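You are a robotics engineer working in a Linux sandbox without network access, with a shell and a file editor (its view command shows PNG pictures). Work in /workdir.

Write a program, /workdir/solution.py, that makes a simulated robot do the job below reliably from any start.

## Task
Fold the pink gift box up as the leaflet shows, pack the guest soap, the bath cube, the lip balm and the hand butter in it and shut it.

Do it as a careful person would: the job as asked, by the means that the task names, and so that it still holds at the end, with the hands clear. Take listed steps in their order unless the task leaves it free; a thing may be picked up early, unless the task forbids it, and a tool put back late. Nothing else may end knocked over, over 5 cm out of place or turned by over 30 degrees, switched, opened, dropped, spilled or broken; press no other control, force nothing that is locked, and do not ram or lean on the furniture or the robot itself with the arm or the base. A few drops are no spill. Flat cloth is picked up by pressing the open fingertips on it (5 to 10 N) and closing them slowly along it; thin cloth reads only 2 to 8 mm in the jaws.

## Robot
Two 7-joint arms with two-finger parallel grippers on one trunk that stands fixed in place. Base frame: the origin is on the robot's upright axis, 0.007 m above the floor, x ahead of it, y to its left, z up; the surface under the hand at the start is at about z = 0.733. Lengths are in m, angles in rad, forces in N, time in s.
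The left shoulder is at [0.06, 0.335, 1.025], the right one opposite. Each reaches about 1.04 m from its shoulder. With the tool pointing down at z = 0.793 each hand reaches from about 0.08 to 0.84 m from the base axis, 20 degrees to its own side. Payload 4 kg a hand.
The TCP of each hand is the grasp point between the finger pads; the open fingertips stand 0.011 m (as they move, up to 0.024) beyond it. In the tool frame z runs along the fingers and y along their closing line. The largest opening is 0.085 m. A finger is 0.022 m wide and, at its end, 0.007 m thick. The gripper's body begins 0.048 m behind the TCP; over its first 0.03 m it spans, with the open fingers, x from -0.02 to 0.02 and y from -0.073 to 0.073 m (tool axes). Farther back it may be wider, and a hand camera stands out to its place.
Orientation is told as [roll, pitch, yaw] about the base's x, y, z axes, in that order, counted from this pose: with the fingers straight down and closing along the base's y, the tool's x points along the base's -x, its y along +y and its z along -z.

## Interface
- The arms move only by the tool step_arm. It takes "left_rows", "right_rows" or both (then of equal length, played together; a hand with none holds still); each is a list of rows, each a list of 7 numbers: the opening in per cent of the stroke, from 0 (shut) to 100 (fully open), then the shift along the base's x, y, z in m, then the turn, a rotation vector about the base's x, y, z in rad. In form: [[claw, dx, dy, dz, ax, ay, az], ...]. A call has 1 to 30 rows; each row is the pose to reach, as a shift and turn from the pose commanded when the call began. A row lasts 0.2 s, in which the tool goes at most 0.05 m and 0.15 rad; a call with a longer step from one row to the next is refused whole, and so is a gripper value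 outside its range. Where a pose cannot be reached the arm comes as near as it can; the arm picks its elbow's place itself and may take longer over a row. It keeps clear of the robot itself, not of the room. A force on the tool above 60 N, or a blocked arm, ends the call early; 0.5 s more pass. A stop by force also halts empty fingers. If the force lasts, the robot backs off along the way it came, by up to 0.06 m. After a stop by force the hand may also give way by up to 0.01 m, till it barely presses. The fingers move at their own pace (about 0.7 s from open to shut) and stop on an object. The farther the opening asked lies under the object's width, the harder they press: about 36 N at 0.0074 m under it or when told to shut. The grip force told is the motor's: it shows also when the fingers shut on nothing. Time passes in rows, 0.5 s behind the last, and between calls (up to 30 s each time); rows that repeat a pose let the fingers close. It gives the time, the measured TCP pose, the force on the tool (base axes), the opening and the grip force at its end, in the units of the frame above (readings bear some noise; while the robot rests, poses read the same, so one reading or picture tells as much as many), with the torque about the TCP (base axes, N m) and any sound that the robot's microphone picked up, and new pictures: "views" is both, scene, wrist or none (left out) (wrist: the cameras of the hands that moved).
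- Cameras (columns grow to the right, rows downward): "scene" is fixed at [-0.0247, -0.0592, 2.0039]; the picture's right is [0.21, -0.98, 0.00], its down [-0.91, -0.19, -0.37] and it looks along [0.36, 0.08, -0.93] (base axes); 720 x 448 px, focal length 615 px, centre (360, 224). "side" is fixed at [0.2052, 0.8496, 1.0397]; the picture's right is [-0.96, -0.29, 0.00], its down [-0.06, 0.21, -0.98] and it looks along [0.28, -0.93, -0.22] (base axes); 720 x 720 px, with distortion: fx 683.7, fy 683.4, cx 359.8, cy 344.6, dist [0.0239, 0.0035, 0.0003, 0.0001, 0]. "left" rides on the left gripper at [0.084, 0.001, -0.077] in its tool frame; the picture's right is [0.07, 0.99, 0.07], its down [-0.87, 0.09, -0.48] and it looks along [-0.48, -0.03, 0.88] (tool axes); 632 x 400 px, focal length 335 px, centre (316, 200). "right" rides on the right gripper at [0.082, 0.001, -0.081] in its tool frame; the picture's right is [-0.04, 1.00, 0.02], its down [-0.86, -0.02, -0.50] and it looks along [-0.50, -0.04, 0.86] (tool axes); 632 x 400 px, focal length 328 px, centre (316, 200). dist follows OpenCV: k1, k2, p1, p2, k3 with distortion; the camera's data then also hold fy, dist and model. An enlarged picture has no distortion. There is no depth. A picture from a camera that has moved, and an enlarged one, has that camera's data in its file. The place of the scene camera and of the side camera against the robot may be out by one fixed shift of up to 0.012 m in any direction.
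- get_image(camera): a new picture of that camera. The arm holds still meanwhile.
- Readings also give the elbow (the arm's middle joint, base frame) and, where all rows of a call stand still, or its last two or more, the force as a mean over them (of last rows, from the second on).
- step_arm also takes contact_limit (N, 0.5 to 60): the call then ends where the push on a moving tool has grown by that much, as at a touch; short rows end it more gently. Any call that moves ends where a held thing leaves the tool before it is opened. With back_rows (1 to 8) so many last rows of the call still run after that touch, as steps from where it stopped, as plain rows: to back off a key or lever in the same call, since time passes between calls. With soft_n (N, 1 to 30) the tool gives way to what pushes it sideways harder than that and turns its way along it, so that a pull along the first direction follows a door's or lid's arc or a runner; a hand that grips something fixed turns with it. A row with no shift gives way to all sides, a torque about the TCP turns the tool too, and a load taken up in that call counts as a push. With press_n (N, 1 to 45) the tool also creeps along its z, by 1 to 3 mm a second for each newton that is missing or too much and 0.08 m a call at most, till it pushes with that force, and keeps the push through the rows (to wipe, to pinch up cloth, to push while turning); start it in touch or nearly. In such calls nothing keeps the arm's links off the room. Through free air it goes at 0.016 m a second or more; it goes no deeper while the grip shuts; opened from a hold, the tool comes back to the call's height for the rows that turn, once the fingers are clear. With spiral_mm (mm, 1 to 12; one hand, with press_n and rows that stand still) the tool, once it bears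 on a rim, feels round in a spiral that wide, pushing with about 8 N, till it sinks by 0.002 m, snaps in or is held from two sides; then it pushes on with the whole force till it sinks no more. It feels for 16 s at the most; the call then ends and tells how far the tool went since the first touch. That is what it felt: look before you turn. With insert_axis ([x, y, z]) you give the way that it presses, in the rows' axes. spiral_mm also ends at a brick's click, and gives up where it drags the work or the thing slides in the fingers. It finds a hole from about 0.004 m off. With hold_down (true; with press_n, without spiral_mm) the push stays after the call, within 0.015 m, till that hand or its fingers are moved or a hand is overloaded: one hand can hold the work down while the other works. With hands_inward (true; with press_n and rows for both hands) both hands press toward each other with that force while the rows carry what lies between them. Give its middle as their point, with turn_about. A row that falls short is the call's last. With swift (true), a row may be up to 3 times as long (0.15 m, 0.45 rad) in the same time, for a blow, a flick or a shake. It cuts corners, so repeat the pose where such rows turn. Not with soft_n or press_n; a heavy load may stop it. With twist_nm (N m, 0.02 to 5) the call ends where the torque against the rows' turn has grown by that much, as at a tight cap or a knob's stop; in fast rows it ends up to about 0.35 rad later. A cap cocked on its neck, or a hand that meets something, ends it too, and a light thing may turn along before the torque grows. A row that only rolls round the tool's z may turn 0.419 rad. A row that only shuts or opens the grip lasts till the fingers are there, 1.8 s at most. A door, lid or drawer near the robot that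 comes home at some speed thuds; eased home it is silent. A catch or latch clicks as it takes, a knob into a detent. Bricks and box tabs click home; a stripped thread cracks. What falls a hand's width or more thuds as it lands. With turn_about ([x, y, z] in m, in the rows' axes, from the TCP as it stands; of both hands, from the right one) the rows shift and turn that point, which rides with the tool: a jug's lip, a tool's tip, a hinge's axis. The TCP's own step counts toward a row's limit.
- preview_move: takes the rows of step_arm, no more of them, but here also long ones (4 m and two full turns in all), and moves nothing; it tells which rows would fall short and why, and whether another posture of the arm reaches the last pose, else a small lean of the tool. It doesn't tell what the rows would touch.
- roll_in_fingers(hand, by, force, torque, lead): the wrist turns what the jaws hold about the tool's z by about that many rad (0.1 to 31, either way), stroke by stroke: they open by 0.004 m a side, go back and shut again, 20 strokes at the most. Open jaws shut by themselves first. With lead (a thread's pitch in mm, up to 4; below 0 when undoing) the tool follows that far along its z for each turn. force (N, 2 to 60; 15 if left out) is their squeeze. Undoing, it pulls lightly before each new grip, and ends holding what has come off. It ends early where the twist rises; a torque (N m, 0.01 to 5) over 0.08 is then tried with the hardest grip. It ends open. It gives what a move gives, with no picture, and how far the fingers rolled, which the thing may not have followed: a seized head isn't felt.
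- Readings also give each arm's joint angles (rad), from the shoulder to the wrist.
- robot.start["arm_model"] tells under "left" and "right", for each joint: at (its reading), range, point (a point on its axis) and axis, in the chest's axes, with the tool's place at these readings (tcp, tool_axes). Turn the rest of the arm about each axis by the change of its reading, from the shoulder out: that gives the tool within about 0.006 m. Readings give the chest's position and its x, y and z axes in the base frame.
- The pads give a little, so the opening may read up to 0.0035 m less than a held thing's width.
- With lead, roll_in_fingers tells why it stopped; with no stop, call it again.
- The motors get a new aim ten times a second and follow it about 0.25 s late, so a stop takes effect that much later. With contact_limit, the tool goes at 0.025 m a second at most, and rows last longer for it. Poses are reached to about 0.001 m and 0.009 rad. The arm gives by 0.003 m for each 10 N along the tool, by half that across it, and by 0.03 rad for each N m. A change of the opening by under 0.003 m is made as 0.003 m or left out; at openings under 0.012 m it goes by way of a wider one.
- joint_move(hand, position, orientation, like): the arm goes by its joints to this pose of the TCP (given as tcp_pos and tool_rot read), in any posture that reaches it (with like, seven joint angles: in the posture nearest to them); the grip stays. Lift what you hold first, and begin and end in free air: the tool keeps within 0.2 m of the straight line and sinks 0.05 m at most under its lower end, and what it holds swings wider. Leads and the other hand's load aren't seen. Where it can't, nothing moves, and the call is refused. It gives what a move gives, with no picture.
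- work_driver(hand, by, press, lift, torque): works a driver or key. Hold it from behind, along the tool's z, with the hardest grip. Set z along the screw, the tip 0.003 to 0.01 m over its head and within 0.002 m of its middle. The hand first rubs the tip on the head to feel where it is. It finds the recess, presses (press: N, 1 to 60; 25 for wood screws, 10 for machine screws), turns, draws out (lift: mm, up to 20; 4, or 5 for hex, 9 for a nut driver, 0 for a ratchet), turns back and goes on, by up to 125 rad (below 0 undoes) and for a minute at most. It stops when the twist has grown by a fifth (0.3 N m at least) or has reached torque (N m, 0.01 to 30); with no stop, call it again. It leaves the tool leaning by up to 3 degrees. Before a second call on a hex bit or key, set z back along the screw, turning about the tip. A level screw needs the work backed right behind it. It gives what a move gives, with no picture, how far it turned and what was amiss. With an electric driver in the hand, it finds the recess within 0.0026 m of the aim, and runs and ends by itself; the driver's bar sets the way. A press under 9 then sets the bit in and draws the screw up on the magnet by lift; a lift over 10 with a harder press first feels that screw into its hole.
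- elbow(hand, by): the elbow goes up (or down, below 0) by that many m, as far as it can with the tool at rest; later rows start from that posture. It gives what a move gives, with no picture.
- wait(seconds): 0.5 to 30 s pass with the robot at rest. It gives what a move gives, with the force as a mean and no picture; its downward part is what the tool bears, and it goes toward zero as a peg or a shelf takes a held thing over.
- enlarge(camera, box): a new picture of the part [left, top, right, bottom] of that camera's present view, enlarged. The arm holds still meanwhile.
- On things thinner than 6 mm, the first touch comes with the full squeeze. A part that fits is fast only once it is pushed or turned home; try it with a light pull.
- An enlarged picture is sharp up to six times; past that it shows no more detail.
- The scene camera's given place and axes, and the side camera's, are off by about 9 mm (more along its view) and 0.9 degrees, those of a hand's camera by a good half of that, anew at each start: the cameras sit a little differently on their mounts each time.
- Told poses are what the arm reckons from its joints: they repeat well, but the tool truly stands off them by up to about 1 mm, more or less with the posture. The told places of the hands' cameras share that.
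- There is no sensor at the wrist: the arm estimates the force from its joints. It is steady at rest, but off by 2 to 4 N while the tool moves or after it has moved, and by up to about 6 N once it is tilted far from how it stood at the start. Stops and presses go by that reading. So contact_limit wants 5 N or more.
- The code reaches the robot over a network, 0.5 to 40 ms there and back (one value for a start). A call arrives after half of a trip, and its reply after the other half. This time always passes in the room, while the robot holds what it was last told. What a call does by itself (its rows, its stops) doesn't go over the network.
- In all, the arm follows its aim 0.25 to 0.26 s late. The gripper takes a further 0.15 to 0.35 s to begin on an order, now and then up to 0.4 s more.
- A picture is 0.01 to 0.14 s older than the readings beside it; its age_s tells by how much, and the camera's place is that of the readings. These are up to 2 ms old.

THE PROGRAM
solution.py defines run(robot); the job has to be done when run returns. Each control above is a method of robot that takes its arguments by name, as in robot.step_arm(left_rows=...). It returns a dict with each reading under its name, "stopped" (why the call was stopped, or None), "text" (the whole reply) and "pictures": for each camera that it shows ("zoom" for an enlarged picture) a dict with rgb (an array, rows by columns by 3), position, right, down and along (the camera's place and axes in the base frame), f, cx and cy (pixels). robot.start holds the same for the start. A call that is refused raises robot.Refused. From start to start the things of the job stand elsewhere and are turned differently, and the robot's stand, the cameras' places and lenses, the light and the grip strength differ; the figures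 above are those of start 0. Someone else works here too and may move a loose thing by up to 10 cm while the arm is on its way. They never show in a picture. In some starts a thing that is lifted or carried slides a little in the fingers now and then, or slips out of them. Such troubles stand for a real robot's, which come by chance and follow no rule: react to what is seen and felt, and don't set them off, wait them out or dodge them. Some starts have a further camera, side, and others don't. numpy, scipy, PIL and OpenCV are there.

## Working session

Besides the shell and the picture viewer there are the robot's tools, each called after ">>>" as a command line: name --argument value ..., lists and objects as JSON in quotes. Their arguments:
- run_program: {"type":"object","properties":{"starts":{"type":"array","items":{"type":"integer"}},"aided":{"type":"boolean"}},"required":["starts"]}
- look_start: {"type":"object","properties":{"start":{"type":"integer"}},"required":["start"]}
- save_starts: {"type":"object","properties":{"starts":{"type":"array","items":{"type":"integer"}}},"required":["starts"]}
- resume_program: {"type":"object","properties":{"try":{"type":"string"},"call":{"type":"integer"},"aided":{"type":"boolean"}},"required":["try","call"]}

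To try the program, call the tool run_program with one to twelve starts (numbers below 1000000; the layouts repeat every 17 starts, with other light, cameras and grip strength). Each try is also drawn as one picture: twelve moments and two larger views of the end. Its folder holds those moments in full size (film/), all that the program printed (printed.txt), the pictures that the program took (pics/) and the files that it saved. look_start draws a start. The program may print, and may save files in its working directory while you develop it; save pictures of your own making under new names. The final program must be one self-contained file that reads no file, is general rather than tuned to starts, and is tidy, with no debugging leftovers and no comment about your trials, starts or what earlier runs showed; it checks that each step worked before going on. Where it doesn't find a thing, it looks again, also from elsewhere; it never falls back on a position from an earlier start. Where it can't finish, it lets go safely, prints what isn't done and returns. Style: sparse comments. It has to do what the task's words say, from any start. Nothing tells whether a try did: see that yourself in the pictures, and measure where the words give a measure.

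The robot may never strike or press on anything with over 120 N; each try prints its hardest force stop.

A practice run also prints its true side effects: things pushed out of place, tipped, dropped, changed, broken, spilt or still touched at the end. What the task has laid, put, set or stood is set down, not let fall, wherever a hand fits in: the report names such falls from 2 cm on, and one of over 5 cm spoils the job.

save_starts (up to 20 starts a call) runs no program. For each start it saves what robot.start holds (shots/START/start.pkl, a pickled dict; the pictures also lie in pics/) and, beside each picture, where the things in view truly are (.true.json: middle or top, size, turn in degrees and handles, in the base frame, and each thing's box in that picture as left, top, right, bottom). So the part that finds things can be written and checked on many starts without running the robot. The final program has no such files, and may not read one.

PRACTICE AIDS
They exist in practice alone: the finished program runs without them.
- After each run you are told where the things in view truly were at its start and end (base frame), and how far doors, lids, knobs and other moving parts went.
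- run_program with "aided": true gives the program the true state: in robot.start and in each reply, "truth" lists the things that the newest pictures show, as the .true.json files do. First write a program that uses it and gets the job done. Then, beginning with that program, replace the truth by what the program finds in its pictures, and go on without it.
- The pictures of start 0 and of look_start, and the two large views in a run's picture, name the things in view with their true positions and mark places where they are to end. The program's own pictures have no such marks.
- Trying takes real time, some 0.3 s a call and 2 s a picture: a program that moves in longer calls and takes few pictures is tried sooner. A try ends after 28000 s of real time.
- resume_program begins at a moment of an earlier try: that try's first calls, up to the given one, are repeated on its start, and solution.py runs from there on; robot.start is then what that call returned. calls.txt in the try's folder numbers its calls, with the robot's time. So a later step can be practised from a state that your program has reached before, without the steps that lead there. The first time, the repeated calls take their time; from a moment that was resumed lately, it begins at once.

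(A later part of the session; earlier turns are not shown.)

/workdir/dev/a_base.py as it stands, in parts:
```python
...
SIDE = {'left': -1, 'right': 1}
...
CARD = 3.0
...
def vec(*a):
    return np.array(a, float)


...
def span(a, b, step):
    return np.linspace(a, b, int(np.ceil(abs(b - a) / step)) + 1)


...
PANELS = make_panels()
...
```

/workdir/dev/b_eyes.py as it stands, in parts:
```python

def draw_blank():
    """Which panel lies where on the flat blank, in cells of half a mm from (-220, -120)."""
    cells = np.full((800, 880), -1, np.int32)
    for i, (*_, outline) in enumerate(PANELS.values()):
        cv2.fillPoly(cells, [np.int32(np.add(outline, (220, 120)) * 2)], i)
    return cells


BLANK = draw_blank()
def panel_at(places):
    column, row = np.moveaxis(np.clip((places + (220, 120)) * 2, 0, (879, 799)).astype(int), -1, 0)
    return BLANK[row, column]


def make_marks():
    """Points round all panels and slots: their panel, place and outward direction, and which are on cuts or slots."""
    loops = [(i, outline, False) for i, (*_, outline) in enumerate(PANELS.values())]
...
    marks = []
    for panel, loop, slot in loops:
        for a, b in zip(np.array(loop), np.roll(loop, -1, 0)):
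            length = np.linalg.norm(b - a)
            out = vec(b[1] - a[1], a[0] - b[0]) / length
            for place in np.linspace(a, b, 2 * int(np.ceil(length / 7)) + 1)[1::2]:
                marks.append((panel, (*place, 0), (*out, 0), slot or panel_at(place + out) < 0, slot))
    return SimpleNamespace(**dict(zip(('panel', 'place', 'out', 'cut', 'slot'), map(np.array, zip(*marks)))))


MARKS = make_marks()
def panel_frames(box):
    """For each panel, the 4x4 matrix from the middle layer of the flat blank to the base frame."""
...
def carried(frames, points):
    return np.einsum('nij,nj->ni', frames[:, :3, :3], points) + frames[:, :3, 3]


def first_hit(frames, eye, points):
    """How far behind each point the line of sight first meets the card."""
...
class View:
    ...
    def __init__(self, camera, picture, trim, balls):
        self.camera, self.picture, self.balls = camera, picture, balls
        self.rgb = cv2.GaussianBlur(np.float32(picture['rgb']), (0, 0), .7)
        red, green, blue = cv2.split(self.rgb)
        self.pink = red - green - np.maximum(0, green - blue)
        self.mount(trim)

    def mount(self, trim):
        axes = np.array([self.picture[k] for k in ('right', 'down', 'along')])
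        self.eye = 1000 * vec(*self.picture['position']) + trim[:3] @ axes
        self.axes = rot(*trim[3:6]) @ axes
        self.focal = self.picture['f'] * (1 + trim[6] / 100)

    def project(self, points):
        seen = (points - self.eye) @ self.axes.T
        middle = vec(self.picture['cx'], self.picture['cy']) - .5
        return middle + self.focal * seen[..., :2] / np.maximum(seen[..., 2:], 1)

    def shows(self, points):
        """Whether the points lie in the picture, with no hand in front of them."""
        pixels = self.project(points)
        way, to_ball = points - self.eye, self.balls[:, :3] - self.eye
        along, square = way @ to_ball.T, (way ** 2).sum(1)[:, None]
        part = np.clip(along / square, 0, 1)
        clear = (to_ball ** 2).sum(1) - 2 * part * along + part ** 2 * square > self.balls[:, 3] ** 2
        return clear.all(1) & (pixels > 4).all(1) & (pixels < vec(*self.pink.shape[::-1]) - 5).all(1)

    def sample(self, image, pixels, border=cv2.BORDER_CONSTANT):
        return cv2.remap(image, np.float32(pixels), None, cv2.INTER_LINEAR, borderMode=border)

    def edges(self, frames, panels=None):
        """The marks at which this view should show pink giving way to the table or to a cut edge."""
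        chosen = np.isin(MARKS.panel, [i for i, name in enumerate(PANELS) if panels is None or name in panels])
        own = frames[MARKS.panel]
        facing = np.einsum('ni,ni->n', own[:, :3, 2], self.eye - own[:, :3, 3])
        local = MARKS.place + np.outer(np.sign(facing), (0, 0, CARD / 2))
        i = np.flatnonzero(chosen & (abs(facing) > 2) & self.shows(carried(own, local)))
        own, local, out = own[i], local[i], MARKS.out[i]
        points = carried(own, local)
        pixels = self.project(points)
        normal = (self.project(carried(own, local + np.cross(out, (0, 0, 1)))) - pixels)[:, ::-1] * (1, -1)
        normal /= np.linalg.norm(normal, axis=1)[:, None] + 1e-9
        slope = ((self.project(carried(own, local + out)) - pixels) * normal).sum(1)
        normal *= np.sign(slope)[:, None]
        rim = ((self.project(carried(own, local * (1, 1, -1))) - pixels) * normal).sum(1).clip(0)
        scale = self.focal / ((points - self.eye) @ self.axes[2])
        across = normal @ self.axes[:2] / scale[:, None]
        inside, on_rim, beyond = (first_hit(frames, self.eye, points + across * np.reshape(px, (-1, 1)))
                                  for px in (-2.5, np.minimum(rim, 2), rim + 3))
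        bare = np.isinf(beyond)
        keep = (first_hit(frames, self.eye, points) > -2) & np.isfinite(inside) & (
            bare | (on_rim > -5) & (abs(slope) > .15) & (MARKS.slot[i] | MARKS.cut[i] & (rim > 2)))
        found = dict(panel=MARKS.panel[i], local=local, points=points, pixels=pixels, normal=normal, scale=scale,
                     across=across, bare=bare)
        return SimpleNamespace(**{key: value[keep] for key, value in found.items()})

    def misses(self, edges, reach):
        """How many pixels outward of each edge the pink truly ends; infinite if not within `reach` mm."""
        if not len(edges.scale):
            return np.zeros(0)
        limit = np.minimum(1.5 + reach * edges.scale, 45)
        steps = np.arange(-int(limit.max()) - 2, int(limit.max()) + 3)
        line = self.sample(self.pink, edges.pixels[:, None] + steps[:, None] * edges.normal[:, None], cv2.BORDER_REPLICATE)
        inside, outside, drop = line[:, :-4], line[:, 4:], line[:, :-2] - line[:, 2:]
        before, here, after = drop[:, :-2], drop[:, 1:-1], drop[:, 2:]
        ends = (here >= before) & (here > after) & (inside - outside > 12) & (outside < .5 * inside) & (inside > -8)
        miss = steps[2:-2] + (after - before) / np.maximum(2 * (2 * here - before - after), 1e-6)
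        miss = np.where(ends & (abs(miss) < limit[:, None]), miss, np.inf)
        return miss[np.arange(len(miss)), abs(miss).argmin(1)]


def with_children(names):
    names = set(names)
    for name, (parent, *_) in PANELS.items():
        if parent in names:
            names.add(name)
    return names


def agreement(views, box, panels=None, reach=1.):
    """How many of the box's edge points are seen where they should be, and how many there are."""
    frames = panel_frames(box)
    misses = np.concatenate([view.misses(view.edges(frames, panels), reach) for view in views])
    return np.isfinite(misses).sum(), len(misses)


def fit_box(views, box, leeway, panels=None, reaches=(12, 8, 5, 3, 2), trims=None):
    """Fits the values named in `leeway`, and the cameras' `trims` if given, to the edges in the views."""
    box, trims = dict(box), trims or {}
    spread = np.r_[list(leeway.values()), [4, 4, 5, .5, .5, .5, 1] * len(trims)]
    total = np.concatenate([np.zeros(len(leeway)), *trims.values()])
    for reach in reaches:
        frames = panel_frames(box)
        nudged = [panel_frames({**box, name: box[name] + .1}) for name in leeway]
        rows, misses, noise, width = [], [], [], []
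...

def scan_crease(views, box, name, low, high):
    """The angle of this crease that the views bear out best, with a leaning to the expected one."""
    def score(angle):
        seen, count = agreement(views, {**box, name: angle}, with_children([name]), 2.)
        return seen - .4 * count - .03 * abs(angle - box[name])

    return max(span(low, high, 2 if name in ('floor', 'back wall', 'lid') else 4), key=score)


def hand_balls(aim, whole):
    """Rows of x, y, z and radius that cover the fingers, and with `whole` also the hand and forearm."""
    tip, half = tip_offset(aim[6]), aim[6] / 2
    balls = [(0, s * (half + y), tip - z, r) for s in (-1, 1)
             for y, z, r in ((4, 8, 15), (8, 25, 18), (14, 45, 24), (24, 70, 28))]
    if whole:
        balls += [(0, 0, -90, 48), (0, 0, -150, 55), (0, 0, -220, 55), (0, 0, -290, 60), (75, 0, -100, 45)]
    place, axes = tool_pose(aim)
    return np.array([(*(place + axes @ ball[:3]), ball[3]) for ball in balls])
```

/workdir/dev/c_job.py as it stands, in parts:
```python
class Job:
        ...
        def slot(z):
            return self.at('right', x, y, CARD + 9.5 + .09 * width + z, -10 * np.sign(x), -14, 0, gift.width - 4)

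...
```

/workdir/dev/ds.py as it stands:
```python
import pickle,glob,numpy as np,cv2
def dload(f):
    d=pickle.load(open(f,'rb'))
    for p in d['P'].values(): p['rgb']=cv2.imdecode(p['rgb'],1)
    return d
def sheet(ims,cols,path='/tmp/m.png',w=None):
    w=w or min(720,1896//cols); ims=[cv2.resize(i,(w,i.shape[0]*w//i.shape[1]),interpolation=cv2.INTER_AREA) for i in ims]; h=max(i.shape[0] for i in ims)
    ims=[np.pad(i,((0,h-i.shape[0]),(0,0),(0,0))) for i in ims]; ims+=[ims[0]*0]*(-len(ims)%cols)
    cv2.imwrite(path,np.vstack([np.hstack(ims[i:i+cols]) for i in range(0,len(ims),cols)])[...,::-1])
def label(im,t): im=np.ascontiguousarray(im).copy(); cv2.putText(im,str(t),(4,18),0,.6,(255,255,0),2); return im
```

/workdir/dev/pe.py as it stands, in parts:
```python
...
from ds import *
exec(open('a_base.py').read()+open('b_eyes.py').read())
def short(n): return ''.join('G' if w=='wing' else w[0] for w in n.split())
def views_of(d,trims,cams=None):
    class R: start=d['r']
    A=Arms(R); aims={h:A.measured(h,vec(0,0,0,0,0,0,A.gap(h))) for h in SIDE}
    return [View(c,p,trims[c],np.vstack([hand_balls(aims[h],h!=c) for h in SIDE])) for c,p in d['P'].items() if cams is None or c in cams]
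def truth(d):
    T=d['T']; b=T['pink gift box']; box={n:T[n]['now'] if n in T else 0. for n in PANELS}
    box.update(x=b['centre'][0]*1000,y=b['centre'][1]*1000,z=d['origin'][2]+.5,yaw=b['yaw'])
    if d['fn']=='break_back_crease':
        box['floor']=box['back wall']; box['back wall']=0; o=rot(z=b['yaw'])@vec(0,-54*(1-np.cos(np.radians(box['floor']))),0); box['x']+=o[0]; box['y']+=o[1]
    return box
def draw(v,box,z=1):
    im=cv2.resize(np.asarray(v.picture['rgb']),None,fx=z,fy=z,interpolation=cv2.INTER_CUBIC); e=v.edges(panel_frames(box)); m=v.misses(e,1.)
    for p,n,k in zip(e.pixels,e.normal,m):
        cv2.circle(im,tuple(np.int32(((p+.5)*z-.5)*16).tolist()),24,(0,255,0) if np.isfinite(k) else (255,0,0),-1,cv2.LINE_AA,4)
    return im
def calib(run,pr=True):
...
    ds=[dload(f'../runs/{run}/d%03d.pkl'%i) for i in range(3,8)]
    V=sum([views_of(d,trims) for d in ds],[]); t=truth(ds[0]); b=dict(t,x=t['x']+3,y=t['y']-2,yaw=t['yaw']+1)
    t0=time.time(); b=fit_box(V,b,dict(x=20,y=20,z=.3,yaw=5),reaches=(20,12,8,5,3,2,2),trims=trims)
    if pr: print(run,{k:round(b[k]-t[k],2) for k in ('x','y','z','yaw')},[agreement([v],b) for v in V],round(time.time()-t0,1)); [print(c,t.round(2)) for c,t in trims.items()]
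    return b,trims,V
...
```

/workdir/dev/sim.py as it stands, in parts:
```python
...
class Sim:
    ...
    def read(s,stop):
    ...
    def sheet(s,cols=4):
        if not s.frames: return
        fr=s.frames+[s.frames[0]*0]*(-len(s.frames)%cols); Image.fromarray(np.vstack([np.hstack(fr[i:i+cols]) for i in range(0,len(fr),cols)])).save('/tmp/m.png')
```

View /tmp/m.png

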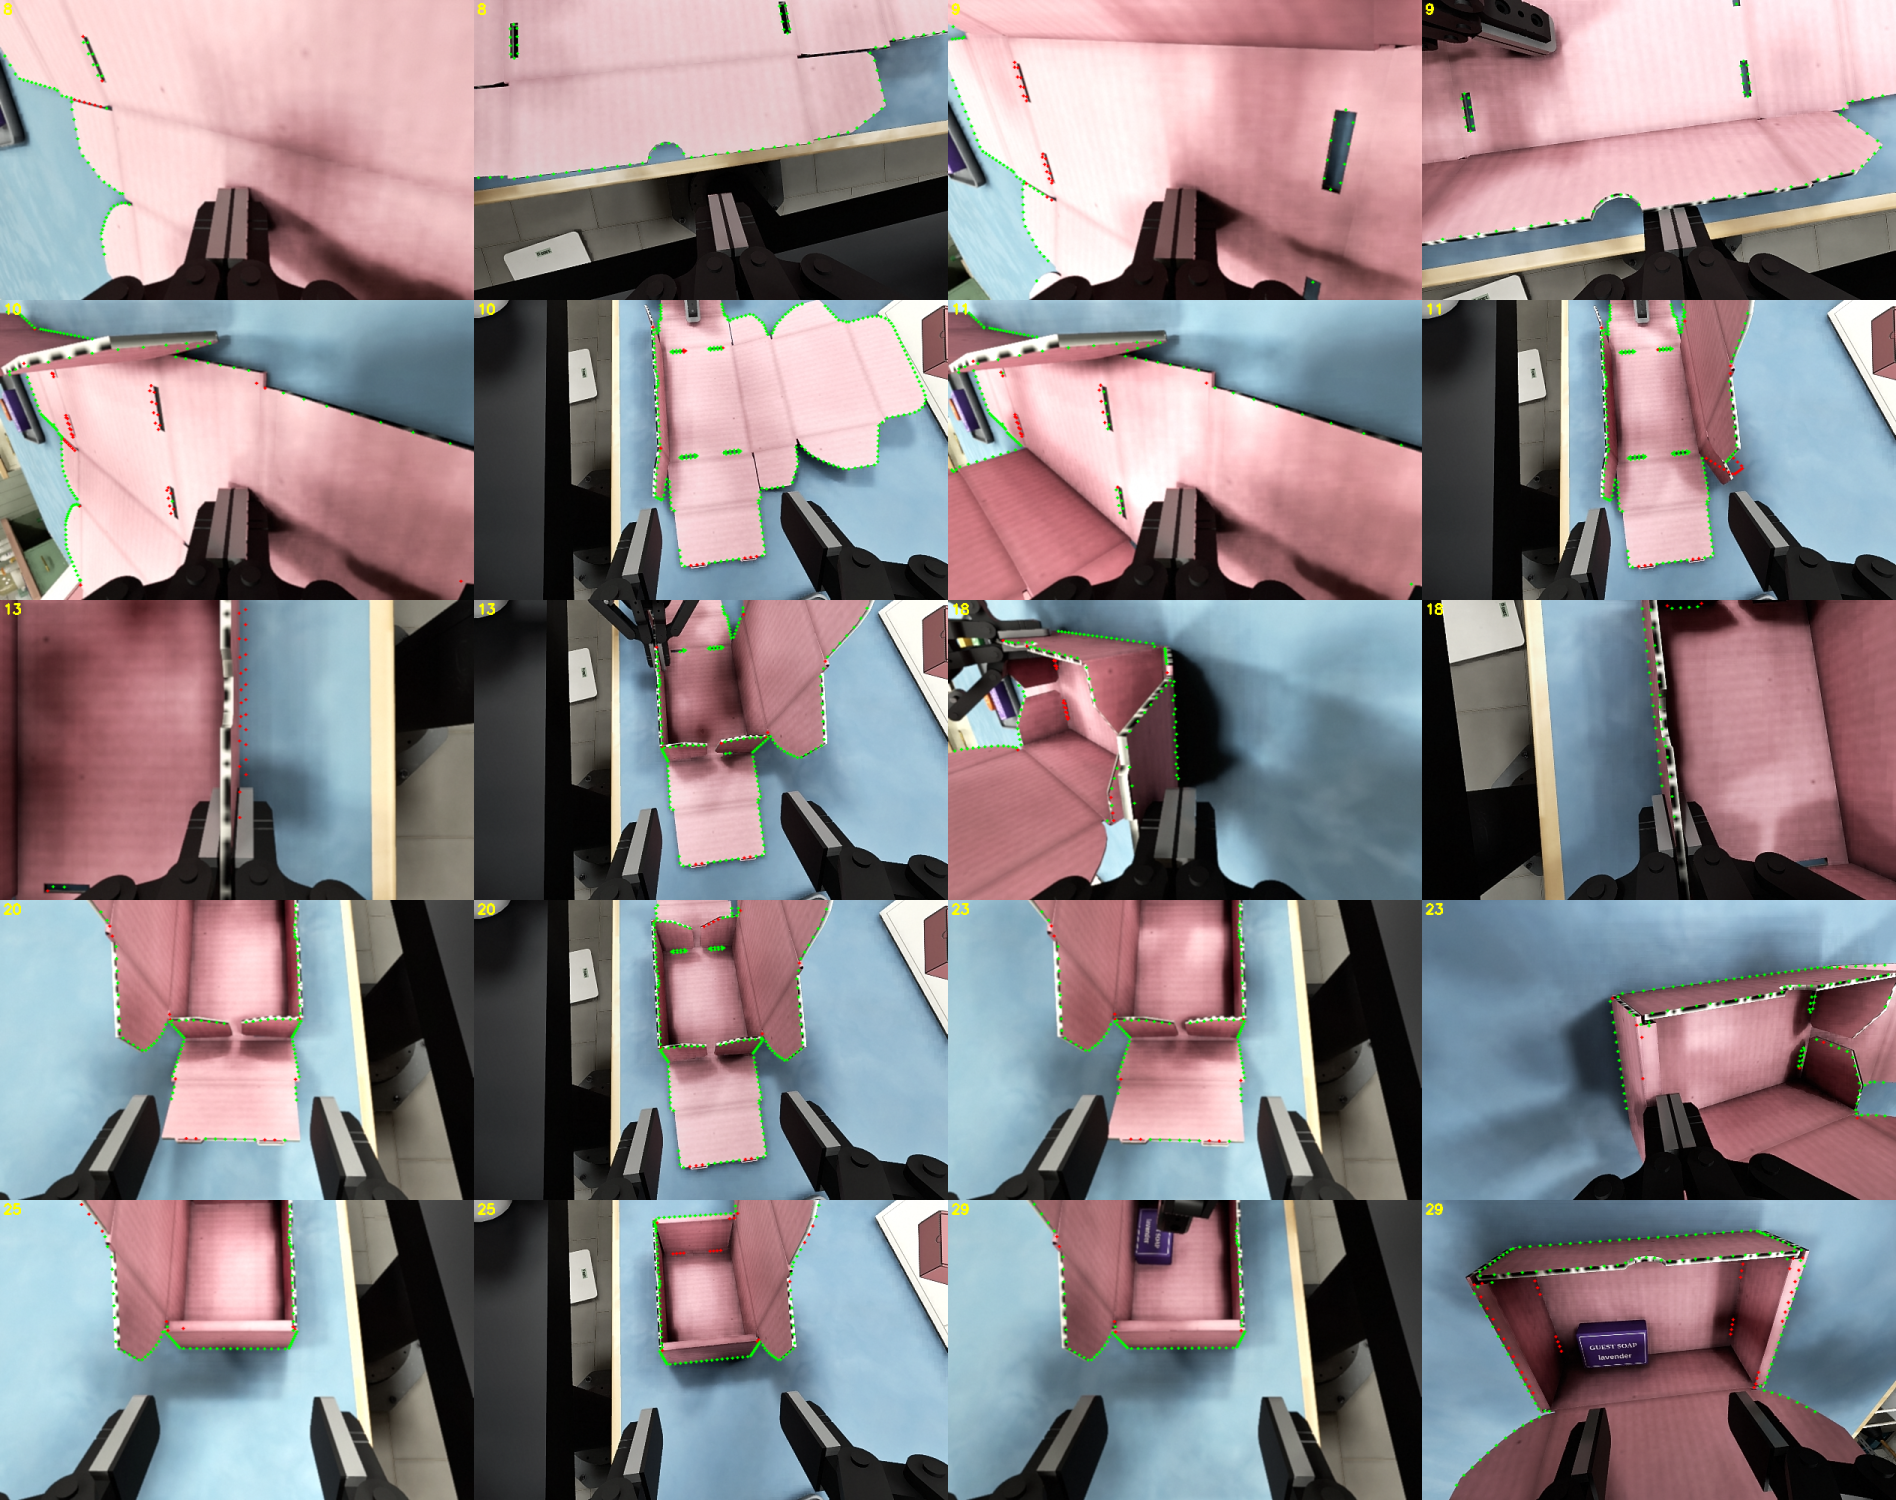

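```bash
cd /workdir/dev; python3 - <<'E'
s=open('b_eyes.py').read()
s=s.replace('''

def draw_blank():''','''

TAB_SLOTS = [np.add([(-2, -11), (-2, 11), (2, 11), (2, -11)], (x, y)) for x in (-83.7, 83.7) for y in (-28.6, 28.6)]


def draw_blank():''')
s=s.replace('''    return cells

''','''    return cv2.fillPoly(cells, np.int32(np.add(TAB_SLOTS, (220, 120)) * 2), -1)

''')
s=s.replace('''    loops += [(0, np.add([(-2, -11), (-2, 11), (2, 11), (2, -11)], (x, y)), True)
              for x in (-83.7, 83.7) for y in (-28.6, 28.6)]
''','''    loops += [(0, outline, True) for outline in TAB_SLOTS]
''')
s=s.replace('''                marks.append((panel, (*place, 0), (*out, 0), slot or panel_at(place + out) < 0, slot))''','''                cut = panel_at(place + out) < 0
                marks.append((panel, (*(place if cut else place + out), 0), (*out, 0), cut, slot))''')
s=s.replace("(on_rim > -5)","(on_rim > 1)")
s=s.replace('''def hand_balls(''','''def track_box(views, box, folded):
    """Follows the box from where it was last seen; `folded` holds the creases that moved and their likely angles."""
    box = {**box, **folded}
    pose = {'x': 8, 'y': 8, 'yaw': 3}
    box = fit_box(views, box, pose, set(PANELS) - with_children(folded))
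    for name in PANELS:
        if name in folded:
            box[name] = scan_crease(views, box, name)
    angles = {name: 8 if name in folded else 3 for name in PANELS if name != 'floor' or name in folded}
    return fit_box(views, box, {**pose, **angles}, reaches=(8, 5, 3, 2, 2))


def search_box(views, box, reach, turn):
    """The place and yaw, out of a wide range, at which most of the card falls on pink."""
    cell, margin, size = 8, 36, 2 * (reach // 8) + 1
    steps = cell * (np.arange(size + 2 * margin) - size // 2 - margin)
    origin = vec(box['x'], box['y'], box['z'] + CARD / 2)
    grid = origin + np.stack(np.meshgrid(steps, steps, cell * np.arange(29), indexing='ij'), -1)
    pink = sum(view.sample(np.clip(view.pink / 12, -1, 1), view.project(grid).reshape(len(steps), -1, 2))
               for view in views).reshape(grid.shape[:3])
    found = []
    for yaw in box['yaw'] + span(-turn, turn, 4):
        points = carried(panel_frames({**box, 'yaw': yaw})[MARKS.panel], MARKS.place - 5 * MARKS.out)[::3]
        cells = np.rint((points - origin) / cell + (margin, margin, 0)).astype(int).clip(0)
        score = sum(pink[i:i + size, j:j + size, k] for i, j, k in cells)
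        x, y = origin[:2] + steps[margin + np.array(np.unravel_index(score.argmax(), score.shape))]
        found.append((score.max(), x, y, yaw))
    return {**box, **dict(zip(('x', 'y', 'yaw'), max(found)[1:]))}


def hand_balls(''')
s=s.replace("def scan_crease(views, box, name, low, high):","def scan_crease(views, box, name):").replace("max(span(low, high, 2 if name in ('floor', 'back wall', 'lid') else 4), key=score)","max(span(-32, 140, 2 if name in ('floor', 'back wall', 'lid') else 4), key=score)")
open('b_eyes.py','w').write(s)
E
cat > /tmp/t3.py <<'E'
import sys; sys.path.insert(0,'.')
from pe import *
rng=np.random.default_rng(0)
for r in (5,6,9,11,17,20):
    trims={c:np.zeros(7) for c in ('left','right','scene')}
    d=dload(f'../runs/039_start{r}/d001.pkl'); V=views_of(d,trims); t=truth(d); t['z']=d['T']['pink gift box']['foot_top_z'][0]*1000
    t0=time.time(); b=search_box(V,dict(dict.fromkeys(PANELS,0.),x=430,y=150,z=741,yaw=-90),320,180); t1=time.time()-t0
    c=fit_box(V,b,dict(x=20,y=20,z=15,yaw=5),reaches=(25,16,10,6,4,2),trims=trims)
    print(r,*[vec(*[q[k]-t[k] for k in ('x','y','z','yaw')]).round(1) for q in (b,c)],agreement(V,c),round(t1,1))
for r in (5,11,17):
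  run=f'039_start{r}'; b,trims,V=calib(run,False)
  for f in sorted(glob.glob(f'../runs/{run}/d*.pkl'))[7:]:
    d=dload(f)
    if d['kind']=='gift' or d['fn']=='pack' and int(f[-7:-4])>30: continue
    V=views_of(d,trims,SIDE); t=truth(d); E=[]; t0=time.time()
    for k in range(3):
        g=dict(t,x=t['x']+rng.uniform(-8,8),y=t['y']+rng.uniform(-8,8),yaw=t['yaw']+rng.uniform(-3,3))
        c=track_box(V,g,{n:t[n]+rng.uniform(-15,15) for n in d['a']}); E.append((max(abs(c[k]-t[k]) for k in c),c))
    c=max(E,key=lambda e:e[0])[1]; a=agreement(V,c); e=vec(*[c[k]-t[k] for k in ('x','y','yaw')]).round(1); o=['%s%+.0f'%(short(n),c[n]-t[n]) for n in PANELS if abs(c[n]-t[n])>2.5]
    if o or abs(e).max()>1.7 or a[0]<.7*a[1]: print(r,f[-7:-4],d['fn'],a,e,*o,round((time.time()-t0)/3,1))
E
python3 /tmp/t3.py
```

```text
5 [ -3. -13.   2.   0.] [-3.1  0.4  8.3  0.3] (613, 650) 0.3
6 [-6.  3. -7.  0.] [1.4 2.  5.2 0.2] (504, 531) 0.3
9 [ 2.  9. -1.  0.] [1.1 2.1 3.4 0.4] (561, 615) 0.3
11 [-5.  1. -4.  0.] [ 5.9  1.   9.2 -0.4] (579, 589) 0.3
17 [-11.  -2.   8.   1.] [ 1.9  0.2 -5.   0.7] (562, 623) 0.3
20 [ 9.  2. -2.  1.] [3.4 2.  4.8 0.2] (553, 575) 0.3
5 010 raise_front_wall (308, 355) [ 1.4 -0.7  0.4] fw-3 0.5
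5 012 pinch_front_wall (177, 192) [ 1.5 -0.6  0. ] fw-4 0.2
5 018 lift_side (154, 171) [ 1.9 -1.1 -0.1] 0.2
5 024 lift_side (263, 289) [ 1.8 -0.2  0.2] 0.2
5 025 fold_sides (268, 309) [ 0.8 -0.2  0.1] fw-3 0.1
5 028 pack (198, 241) [ 1.8 -0.5  0.3] 0.1
5 029 pack (247, 302) [ 1.8 -0.4  0.5] 0.1
5 047 pinch_front_wall (127, 156) [0.5 0.5 0.3] fw-3 0.2
5 048 fold_tuck_flap (104, 140) [ 1.1  0.  -0.1] tf-49 0.2
5 053 shut (305, 354) [ 1.8 -0.3 -0.3] 0.1
5 056 tuck_lid_in (220, 280) [-1.1  0.4 -0.1] l-6 0.4
5 057 shut (328, 393) [ 0.5 -0.6 -0.3] l-9 0.4
11 012 pinch_front_wall (189, 202) [-0.6 -1.9 -0.2] 0.2
11 013 fold_back_ear (180, 218) [-1.8 -0.7 -0.1] 0.4
11 024 lift_side (264, 291) [ 1.  -0.7  0.2] row+3 0.2
11 025 fold_sides (236, 263) [ 0.6 -1.2 -0.5] fw-3 0.1
11 048 fold_tuck_flap (149, 172) [ 0.8 -0.1 -0.8] tf+3 0.2
11 051 pinch_front_wall (111, 130) [ 0.7 -0.7  0.1] fw-3 0.2
11 055 lower_lid (223, 328) [0.4 0.  0.4] l+66 tf+9 0.5
11 056 tuck_lid_in (271, 306) [ 0.6 -0.7  0.2] l-6 0.4
11 057 shut (284, 321) [ 1.1 -0.9 -0. ] l-11 0.4
17 010 raise_front_wall (265, 305) [ 0.3 -2.4 -0.3] 0.5
17 011 raise_back_wall (243, 296) [ 1.  -1.8 -0.4] 0.4
17 016 fold_back_ear (90, 197) [ -1.4 -16.7   0.6] lfe-91 lbe-41 0.5
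17 018 lift_side (148, 168) [ 1.3 -2.8  0.2] 0.2
17 024 lift_side (214, 260) [ 1.4 -0.8 -0.2] low-5 0.2
17 025 fold_sides (234, 279) [ 0.7 -1.   0.3] fw-3 0.1
```

```bash
cd /workdir/dev; cat > /tmp/t2.py <<'E'
import sys; sys.path.insert(0,'.')
from pe import *
ims=[]
for a in sys.argv[1:]:
  run,L=a.split(':'); b,trims,V=calib(run,False)
  for i in eval(L+','):
    d=dload(f'../runs/{run}/d%03d.pkl'%i); V=views_of(d,trims,SIDE); t=truth(d)
    c=fit_box(V,t,dict(x=5,y=5,yaw=2,**{n:1 for n in PANELS if n!='floor'}),reaches=(3,2,2))
    print(i,d['fn'],[agreement([v],c) for v in V],vec(*[c[k]-t[k] for k in ('x','y','yaw')]).round(1),*['%s%+.0f'%(short(n),c[n]-t[n]) for n in PANELS if abs(c[n]-t[n])>1.5])
    ims+=[label(draw(v,c),i) for v in V]
sheet(ims,4)
E
python3 /tmp/t2.py 039_start5:48,49,57 039_start11:55,56 039_start17:16
```

```text
48 fold_tuck_flap [(2, 13), (103, 128)] [ 1.1 -0.   0. ]
49 fold_wing [(2, 13), (116, 149)] [0.9 1.  0.1]
57 shut [(141, 165), (150, 157)] [ 0.6 -0.6 -0.3]
55 lower_lid [(65, 93), (130, 136)] [-0.1  0.2  0.6]
56 tuck_lid_in [(85, 115), (152, 158)] [ 0.4 -0.7  0.1]
16 fold_back_ear [(145, 166), (18, 18)] [ 1.  -1.4  0.4]
```

View /tmp/m.png

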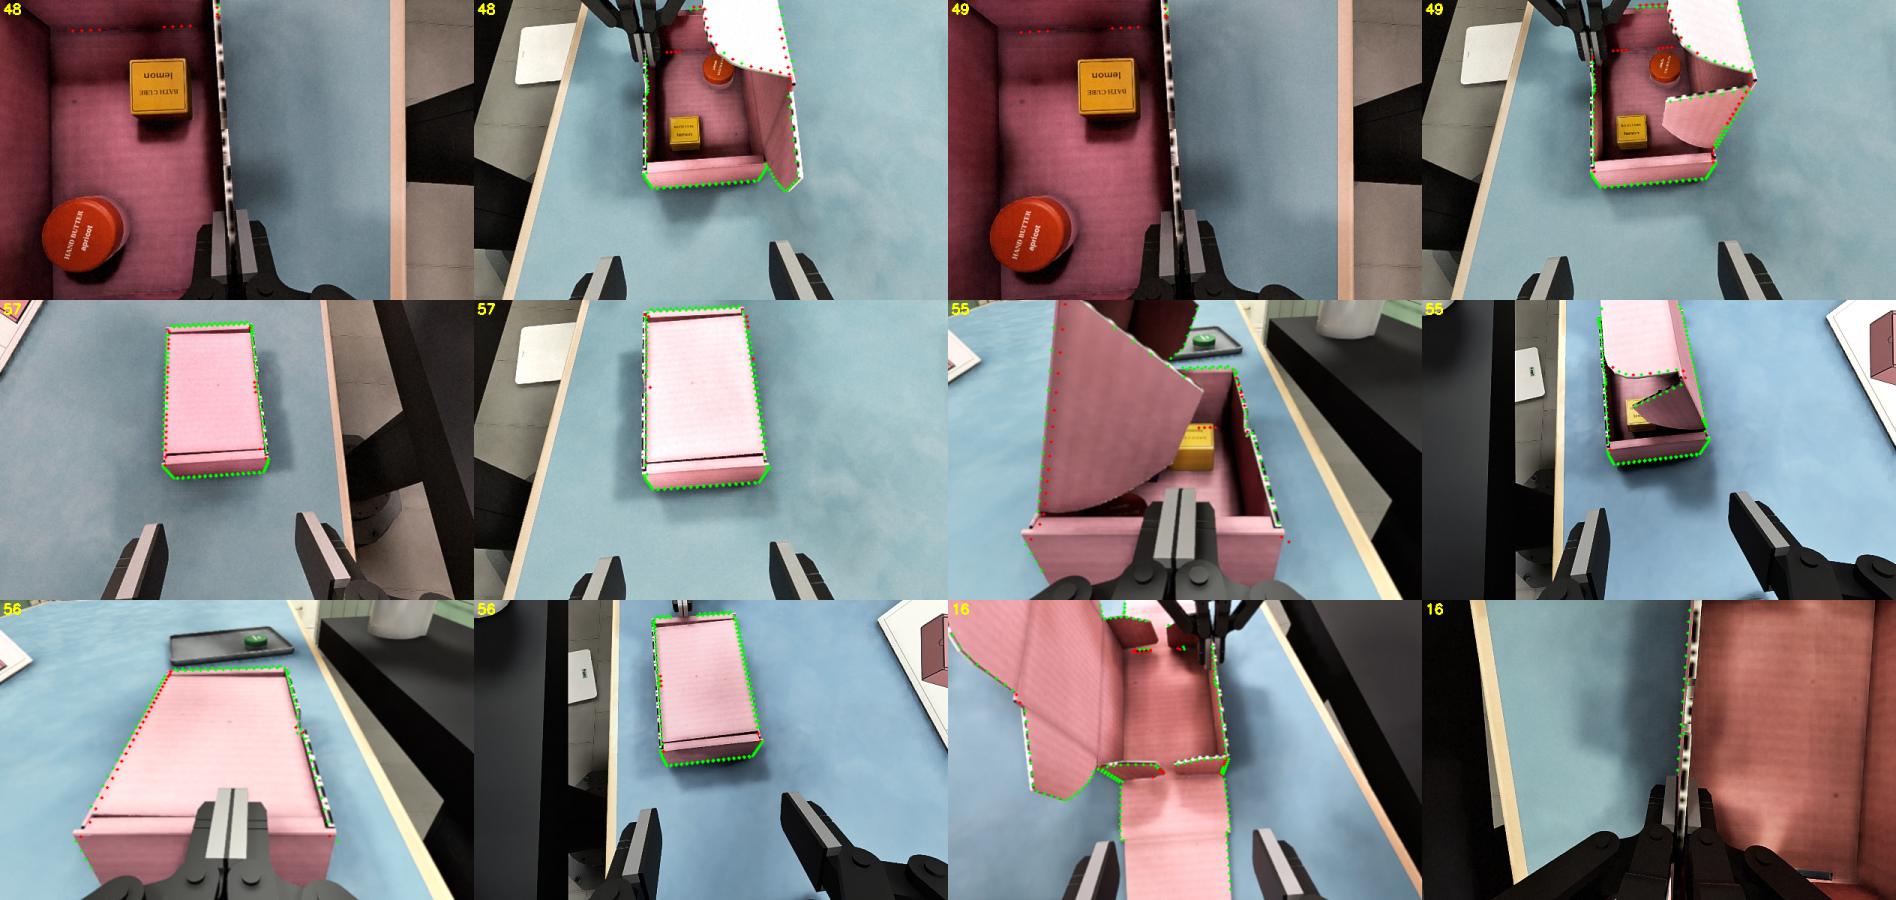

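```bash
cd /workdir/dev; python3 - <<'E'
s=open('b_eyes.py').read()
s=s.replace("self.pink = red - green - np.maximum(0, green - blue)","self.pink = red - green - np.maximum(0, green - blue) + np.maximum(0, self.rgb.min(2) - 230)")
s=s.replace("* normal).sum(1).clip(0)\n","* normal).sum(1).clip(0) * MARKS.cut[i]\n").replace("(MARKS.slot[i] | MARKS.cut[i] & (rim > 2))","(MARKS.slot[i] | (rim > 2))")
s=s.replace("np.minimum(rim, 2), rim + 3)","2, rim + 3)").replace("(-2.5, 2, rim + 3)","(-2.5 - ~MARKS.cut[i] * scale, 2, rim + 3)")
s=s.replace('''    def misses(self''','''    def cover(self, frames):
        """How much more pink than table lies within the box's silhouette."""
        rows, columns = np.mgrid[6:self.pink.shape[0]:12, 6:self.pink.shape[1]:12].reshape(2, -1)
        inside = np.isfinite(first_hit(frames, self.eye, self.eye + self.sight(np.c_[columns, rows])))
        return np.clip(self.pink[rows, columns] / 20, -1, 1) @ inside

    def misses(self''')
s=s.replace('''    def shows(self''','''    def sight(self, pixels):
        return (pixels - self.middle) / self.focal @ self.axes[:2] + self.axes[2]

    def shows(self''')
s=s.replace("        middle = vec(self.picture['cx'], self.picture['cy']) - .5\n        return middle +","        return self.middle +").replace("        self.mount(trim)\n\n","        self.middle = vec(picture['cx'], picture['cy']) - .5\n        self.mount(trim)\n\n")
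a=s.index("def scan_crease"); b=s.index("def track_box")
s=s[:a]+'''def likeness(views, box):
    seen, count = agreement(views, box, 2.)
    return seen - .4 * count + .4 * sum(view.cover(panel_frames(box)) for view in views)


def scan_crease(views, box, name):
    """The angle of this crease that the views bear out best, with a leaning to the expected one."""
    angles = {'floor': span(0, 40, 2), 'back wall': span(0, 120, 2), 'lid': span(-21, 96, 3)}.get(name, span(-32, 140, 4))
    return max(angles, key=lambda a: likeness(views, {**box, name: a}) - .05 * abs(a - box[name]))


'''+s[b:]
s=s.replace("def agreement(views, box, panels=None, reach=1.)","def agreement(views, box, reach=1.)").replace("view.misses(view.edges(frames, panels), reach)","view.misses(view.edges(frames), reach)").replace("reaches=(12, 8, 5, 3, 2), trims","reaches=(16, 12, 8, 5, 3, 2), trims")
open('b_eyes.py','w').write(s)
E
sed -i 's/^for r in (5,6,9,11,17,20):/for r in ():/; s/>1.7 or/>2 or/; s/>2.5\]/>3.5]/' /tmp/t3.py; python3 /tmp/t3.py
```

```text
5 012 pinch_front_wall (165, 192) [ 1.4 -0.8  0.1] fw-4 0.6
5 018 lift_side (150, 168) [ 2.1 -1.  -0.1] 0.6
5 056 tuck_lid_in (187, 207) [-1.3 -0.1  0. ] l-5 0.7
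5 057 shut (303, 324) [ 0.3 -0.7 -0.2] l-10 0.7
11 056 tuck_lid_in (231, 240) [ 0.4 -0.8  0.2] l+6 0.7
11 057 shut (260, 265) [ 1.1 -0.9 -0.1] l-9 0.7
17 010 raise_front_wall (267, 300) [ 0.3 -2.3 -0.3] 1.4
17 016 fold_back_ear (88, 192) [ -1.5 -16.4   0.5] lfe+10 lbe-62 1.7
17 018 lift_side (143, 161) [ 1.3 -3.2  0.2] 0.6
17 024 lift_side (196, 230) [ 1.4 -0.3 -0.2] low-5 0.7
17 047 pinch_front_wall (133, 195) [-1.2 -0.6  1. ] fw+26 0.6
```

```bash
cd /workdir/dev; python3 - <<'E'
s=open('b_eyes.py').read()
a=s.index("        inside, on_rim, beyond ="); b=s.index("        return SimpleNamespace(**{key")
s=s[:a]+'''
        def hit(outward):
            return first_hit(frames, self.eye, points + across * np.reshape(outward, (-1, 1)))

        bare = np.isinf(hit(rim + .7 + .5 * scale)) & np.isinf(hit(rim + 3.5))
        striped = (MARKS.slot[i] | (rim > 2)) & (hit(2) > 1) & (abs(slope) > .15)
        keep = (hit(0) > -2) & np.isfinite(hit(-2.5 - scale * ~MARKS.cut[i])) & (bare | striped)
        found = dict(panel=MARKS.panel[i], local=local, points=points, pixels=pixels, normal=normal, scale=scale)
'''+s[b:]
open('b_eyes.py','w').write(s)
E
python3 /tmp/t3.py
```

```text
5 012 pinch_front_wall (160, 187) [ 1.4 -0.8  0. ] fw-4 0.6
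5 018 lift_side (144, 160) [ 2.1 -1.2 -0.1] 0.6
5 024 lift_side (237, 250) [ 2.1 -0.3  0.3] 0.7
5 029 pack (217, 228) [ 2.3 -0.2  0.5] 0.1
5 056 tuck_lid_in (201, 210) [-1.1 -0.  -0.1] l+5 0.8
5 057 shut (234, 248) [ 0.4 -0.7 -0.4] l+5 0.9
11 056 tuck_lid_in (187, 195) [ 0.5 -0.9  0.2] l+5 0.8
17 010 raise_front_wall (261, 293) [ 0.3 -2.3 -0.3] 1.6
17 016 fold_back_ear (92, 192) [ -1.4 -16.8   0.5] lfe+20 lbe+18 1.7
17 018 lift_side (138, 156) [ 1.3 -3.2  0.2] 0.6
17 024 lift_side (188, 220) [ 1.4 -0.3 -0.2] low-5 0.8
17 047 pinch_front_wall (132, 193) [-1.1 -0.6  1. ] fw+26 0.7
```

```bash
cd /workdir/dev; cat > /tmp/t4.py <<'E'
import sys; sys.path.insert(0,'.')
from pe import *
ims=[]
for r in (5,6,9,11,17,20):
    trims={c:np.zeros(7) for c in ('left','right','scene')}
    ds=[dload(f'../runs/039_start{r}/d00{i}.pkl') for i in (1,2)]; V=sum([views_of(d,trims) for d in ds],[]); d=ds[1]; t=truth(d)
    b=search_box(V[:3],dict(dict.fromkeys(PANELS,0.),x=430,y=150,z=741,yaw=-90),320,180)
    c=fit_box(V,b,dict(x=20,y=20,z=15,yaw=5),reaches=(25,16,10,6,4,2),trims=trims)
    print(r,vec(*[c[k]-t[k] for k in ('x','y','z','yaw')]).round(1),agreement(V,c))
    grid=np.stack(np.meshgrid(np.arange(900,100,-3.),np.arange(750,-500,-3.),[c['z']],indexing='ij'),-1)[:,:,0]
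    free=0
    for v in V:
        e=v.edges(panel_frames(c)); R,G,B=cv2.split(cv2.GaussianBlur(v.rgb,(0,0),1)); blue=(B-R)/(B+R+20)
        ref=np.median(v.sample(blue,(e.pixels+e.normal*15*e.scale[:,None])[None]))
        px=v.project(grid); ok=v.shows(grid.reshape(-1,3)).reshape(grid.shape[:2])
        free=free+(ok&(v.sample(blue,px)>ref-.05)); print('  %.2f'%ref,end='')
    print(); sc=np.uint8(V[2].sample(V[2].rgb,V[2].project(grid))); ims+=[sc,np.uint8(np.dstack([(free>0)*100+free*25]*3))]
sheet(ims,4,w=417)
E
python3 /tmp/t4.py
```

```text
5 [-1.7  0.8  9.   0.2] (1279, 1335)
  0.05  0.09  0.09  0.06  0.10  0.09
6 [0.9 1.6 1.2 0.1] (1114, 1149)
  0.12Traceback (most recent call last):
  File "/tmp/t4.py", line 14, in <module>
    ref=np.median(v.sample(blue,(e.pixels+e.normal*15*e.scale[:,None])[None]))
                  ~~~~~~~~^^^^^^^^^^^^^^^^^^^^^^^^^^^^^^^^^^^^^^^^^^^^^^^^^^^
  File "<string>", line 296, in sample
cv2.error: OpenCV(4.12.0) /io/opencv/modules/imgproc/src/imgwarp.cpp:1703: error: (-215:Assertion failed) !_map1.empty() in function 'remap'
```

View /tmp/m.png

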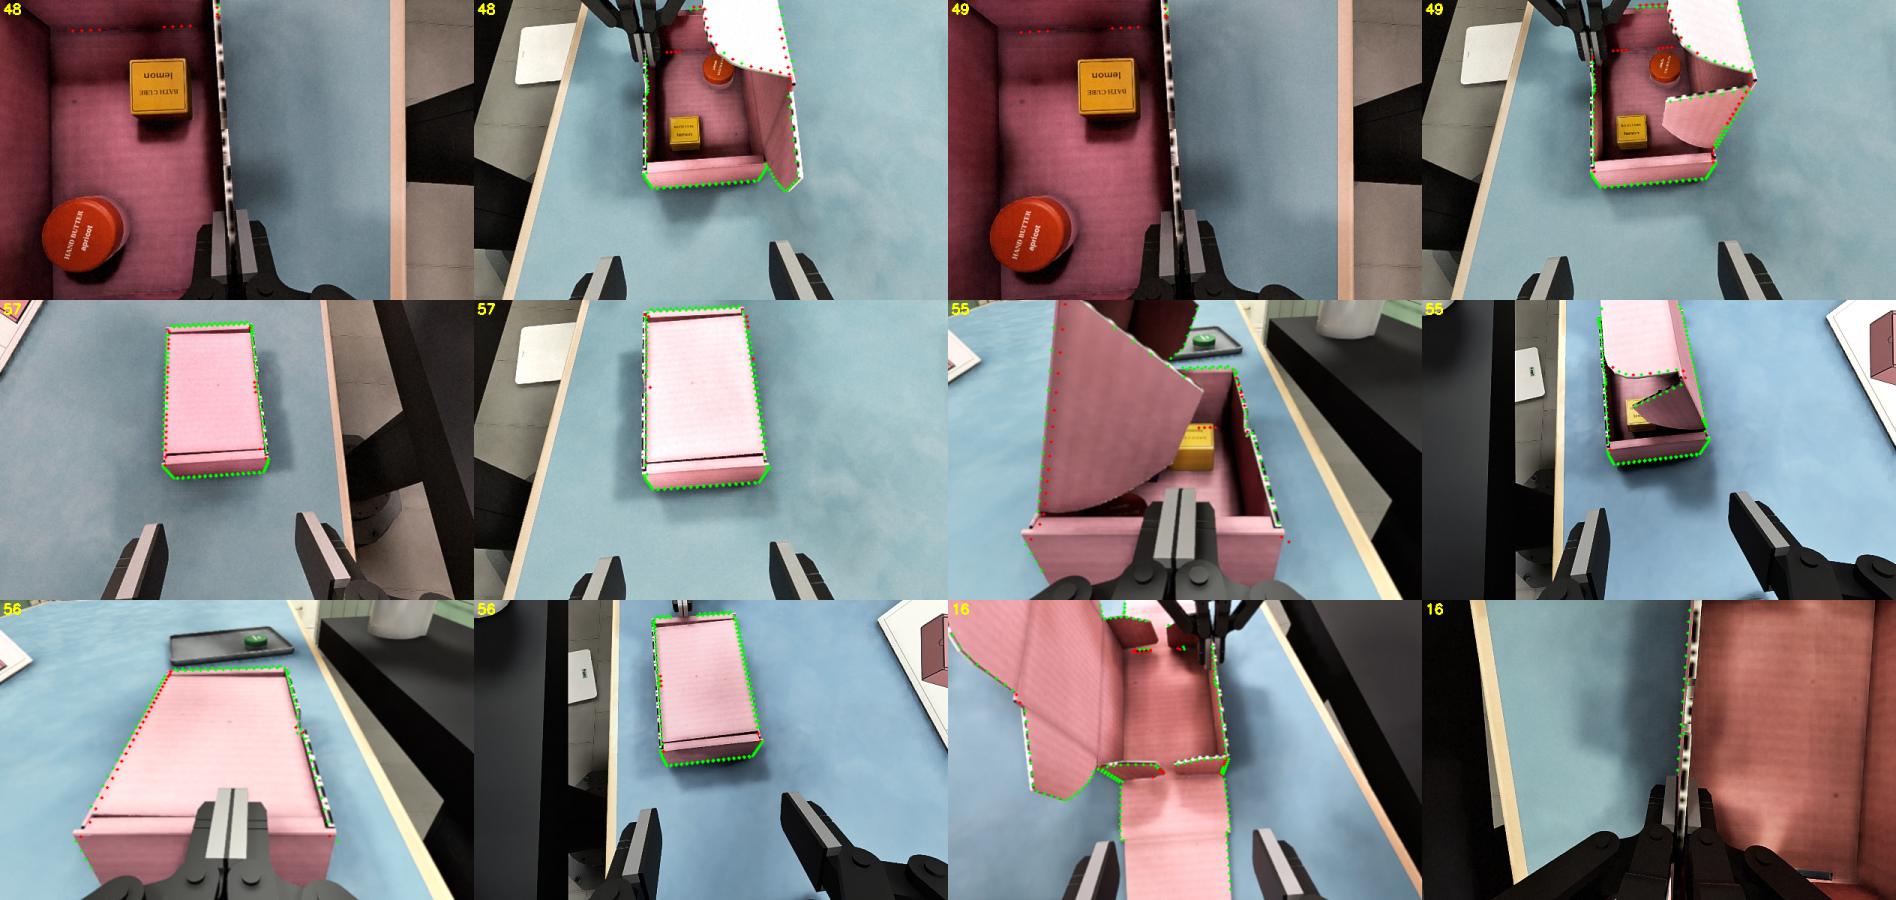

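```bash
cd /workdir/dev; sed -i 's/^        ref=np.median/        if len(e.scale)<20: continue\n        ref=np.median/' /tmp/t4.py; python3 /tmp/t4.py
```

```text
5 [-1.7  0.8  9.   0.2] (1279, 1335)
  0.05  0.09  0.09  0.06  0.10  0.09
6 [0.9 1.6 1.2 0.1] (1114, 1149)
  0.12  0.19  0.11  0.16  0.19
9 [0.1 1.5 1.9 0.3] (1116, 1242)
  0.14  0.15  0.10  0.14  0.14  0.10
11 [ 5.8  1.3  7.5 -0.1] (1197, 1221)
  0.14  0.14  0.22  0.11  0.14  0.22
17 [ 2.5 -0.5  0.1  0.5] (1189, 1283)
  0.12  0.09  0.04  0.11  0.09  0.04
20 [3.5 2.7 7.5 0.2] (1171, 1201)
  0.14  0.13  0.15  0.13  0.11  0.14
```

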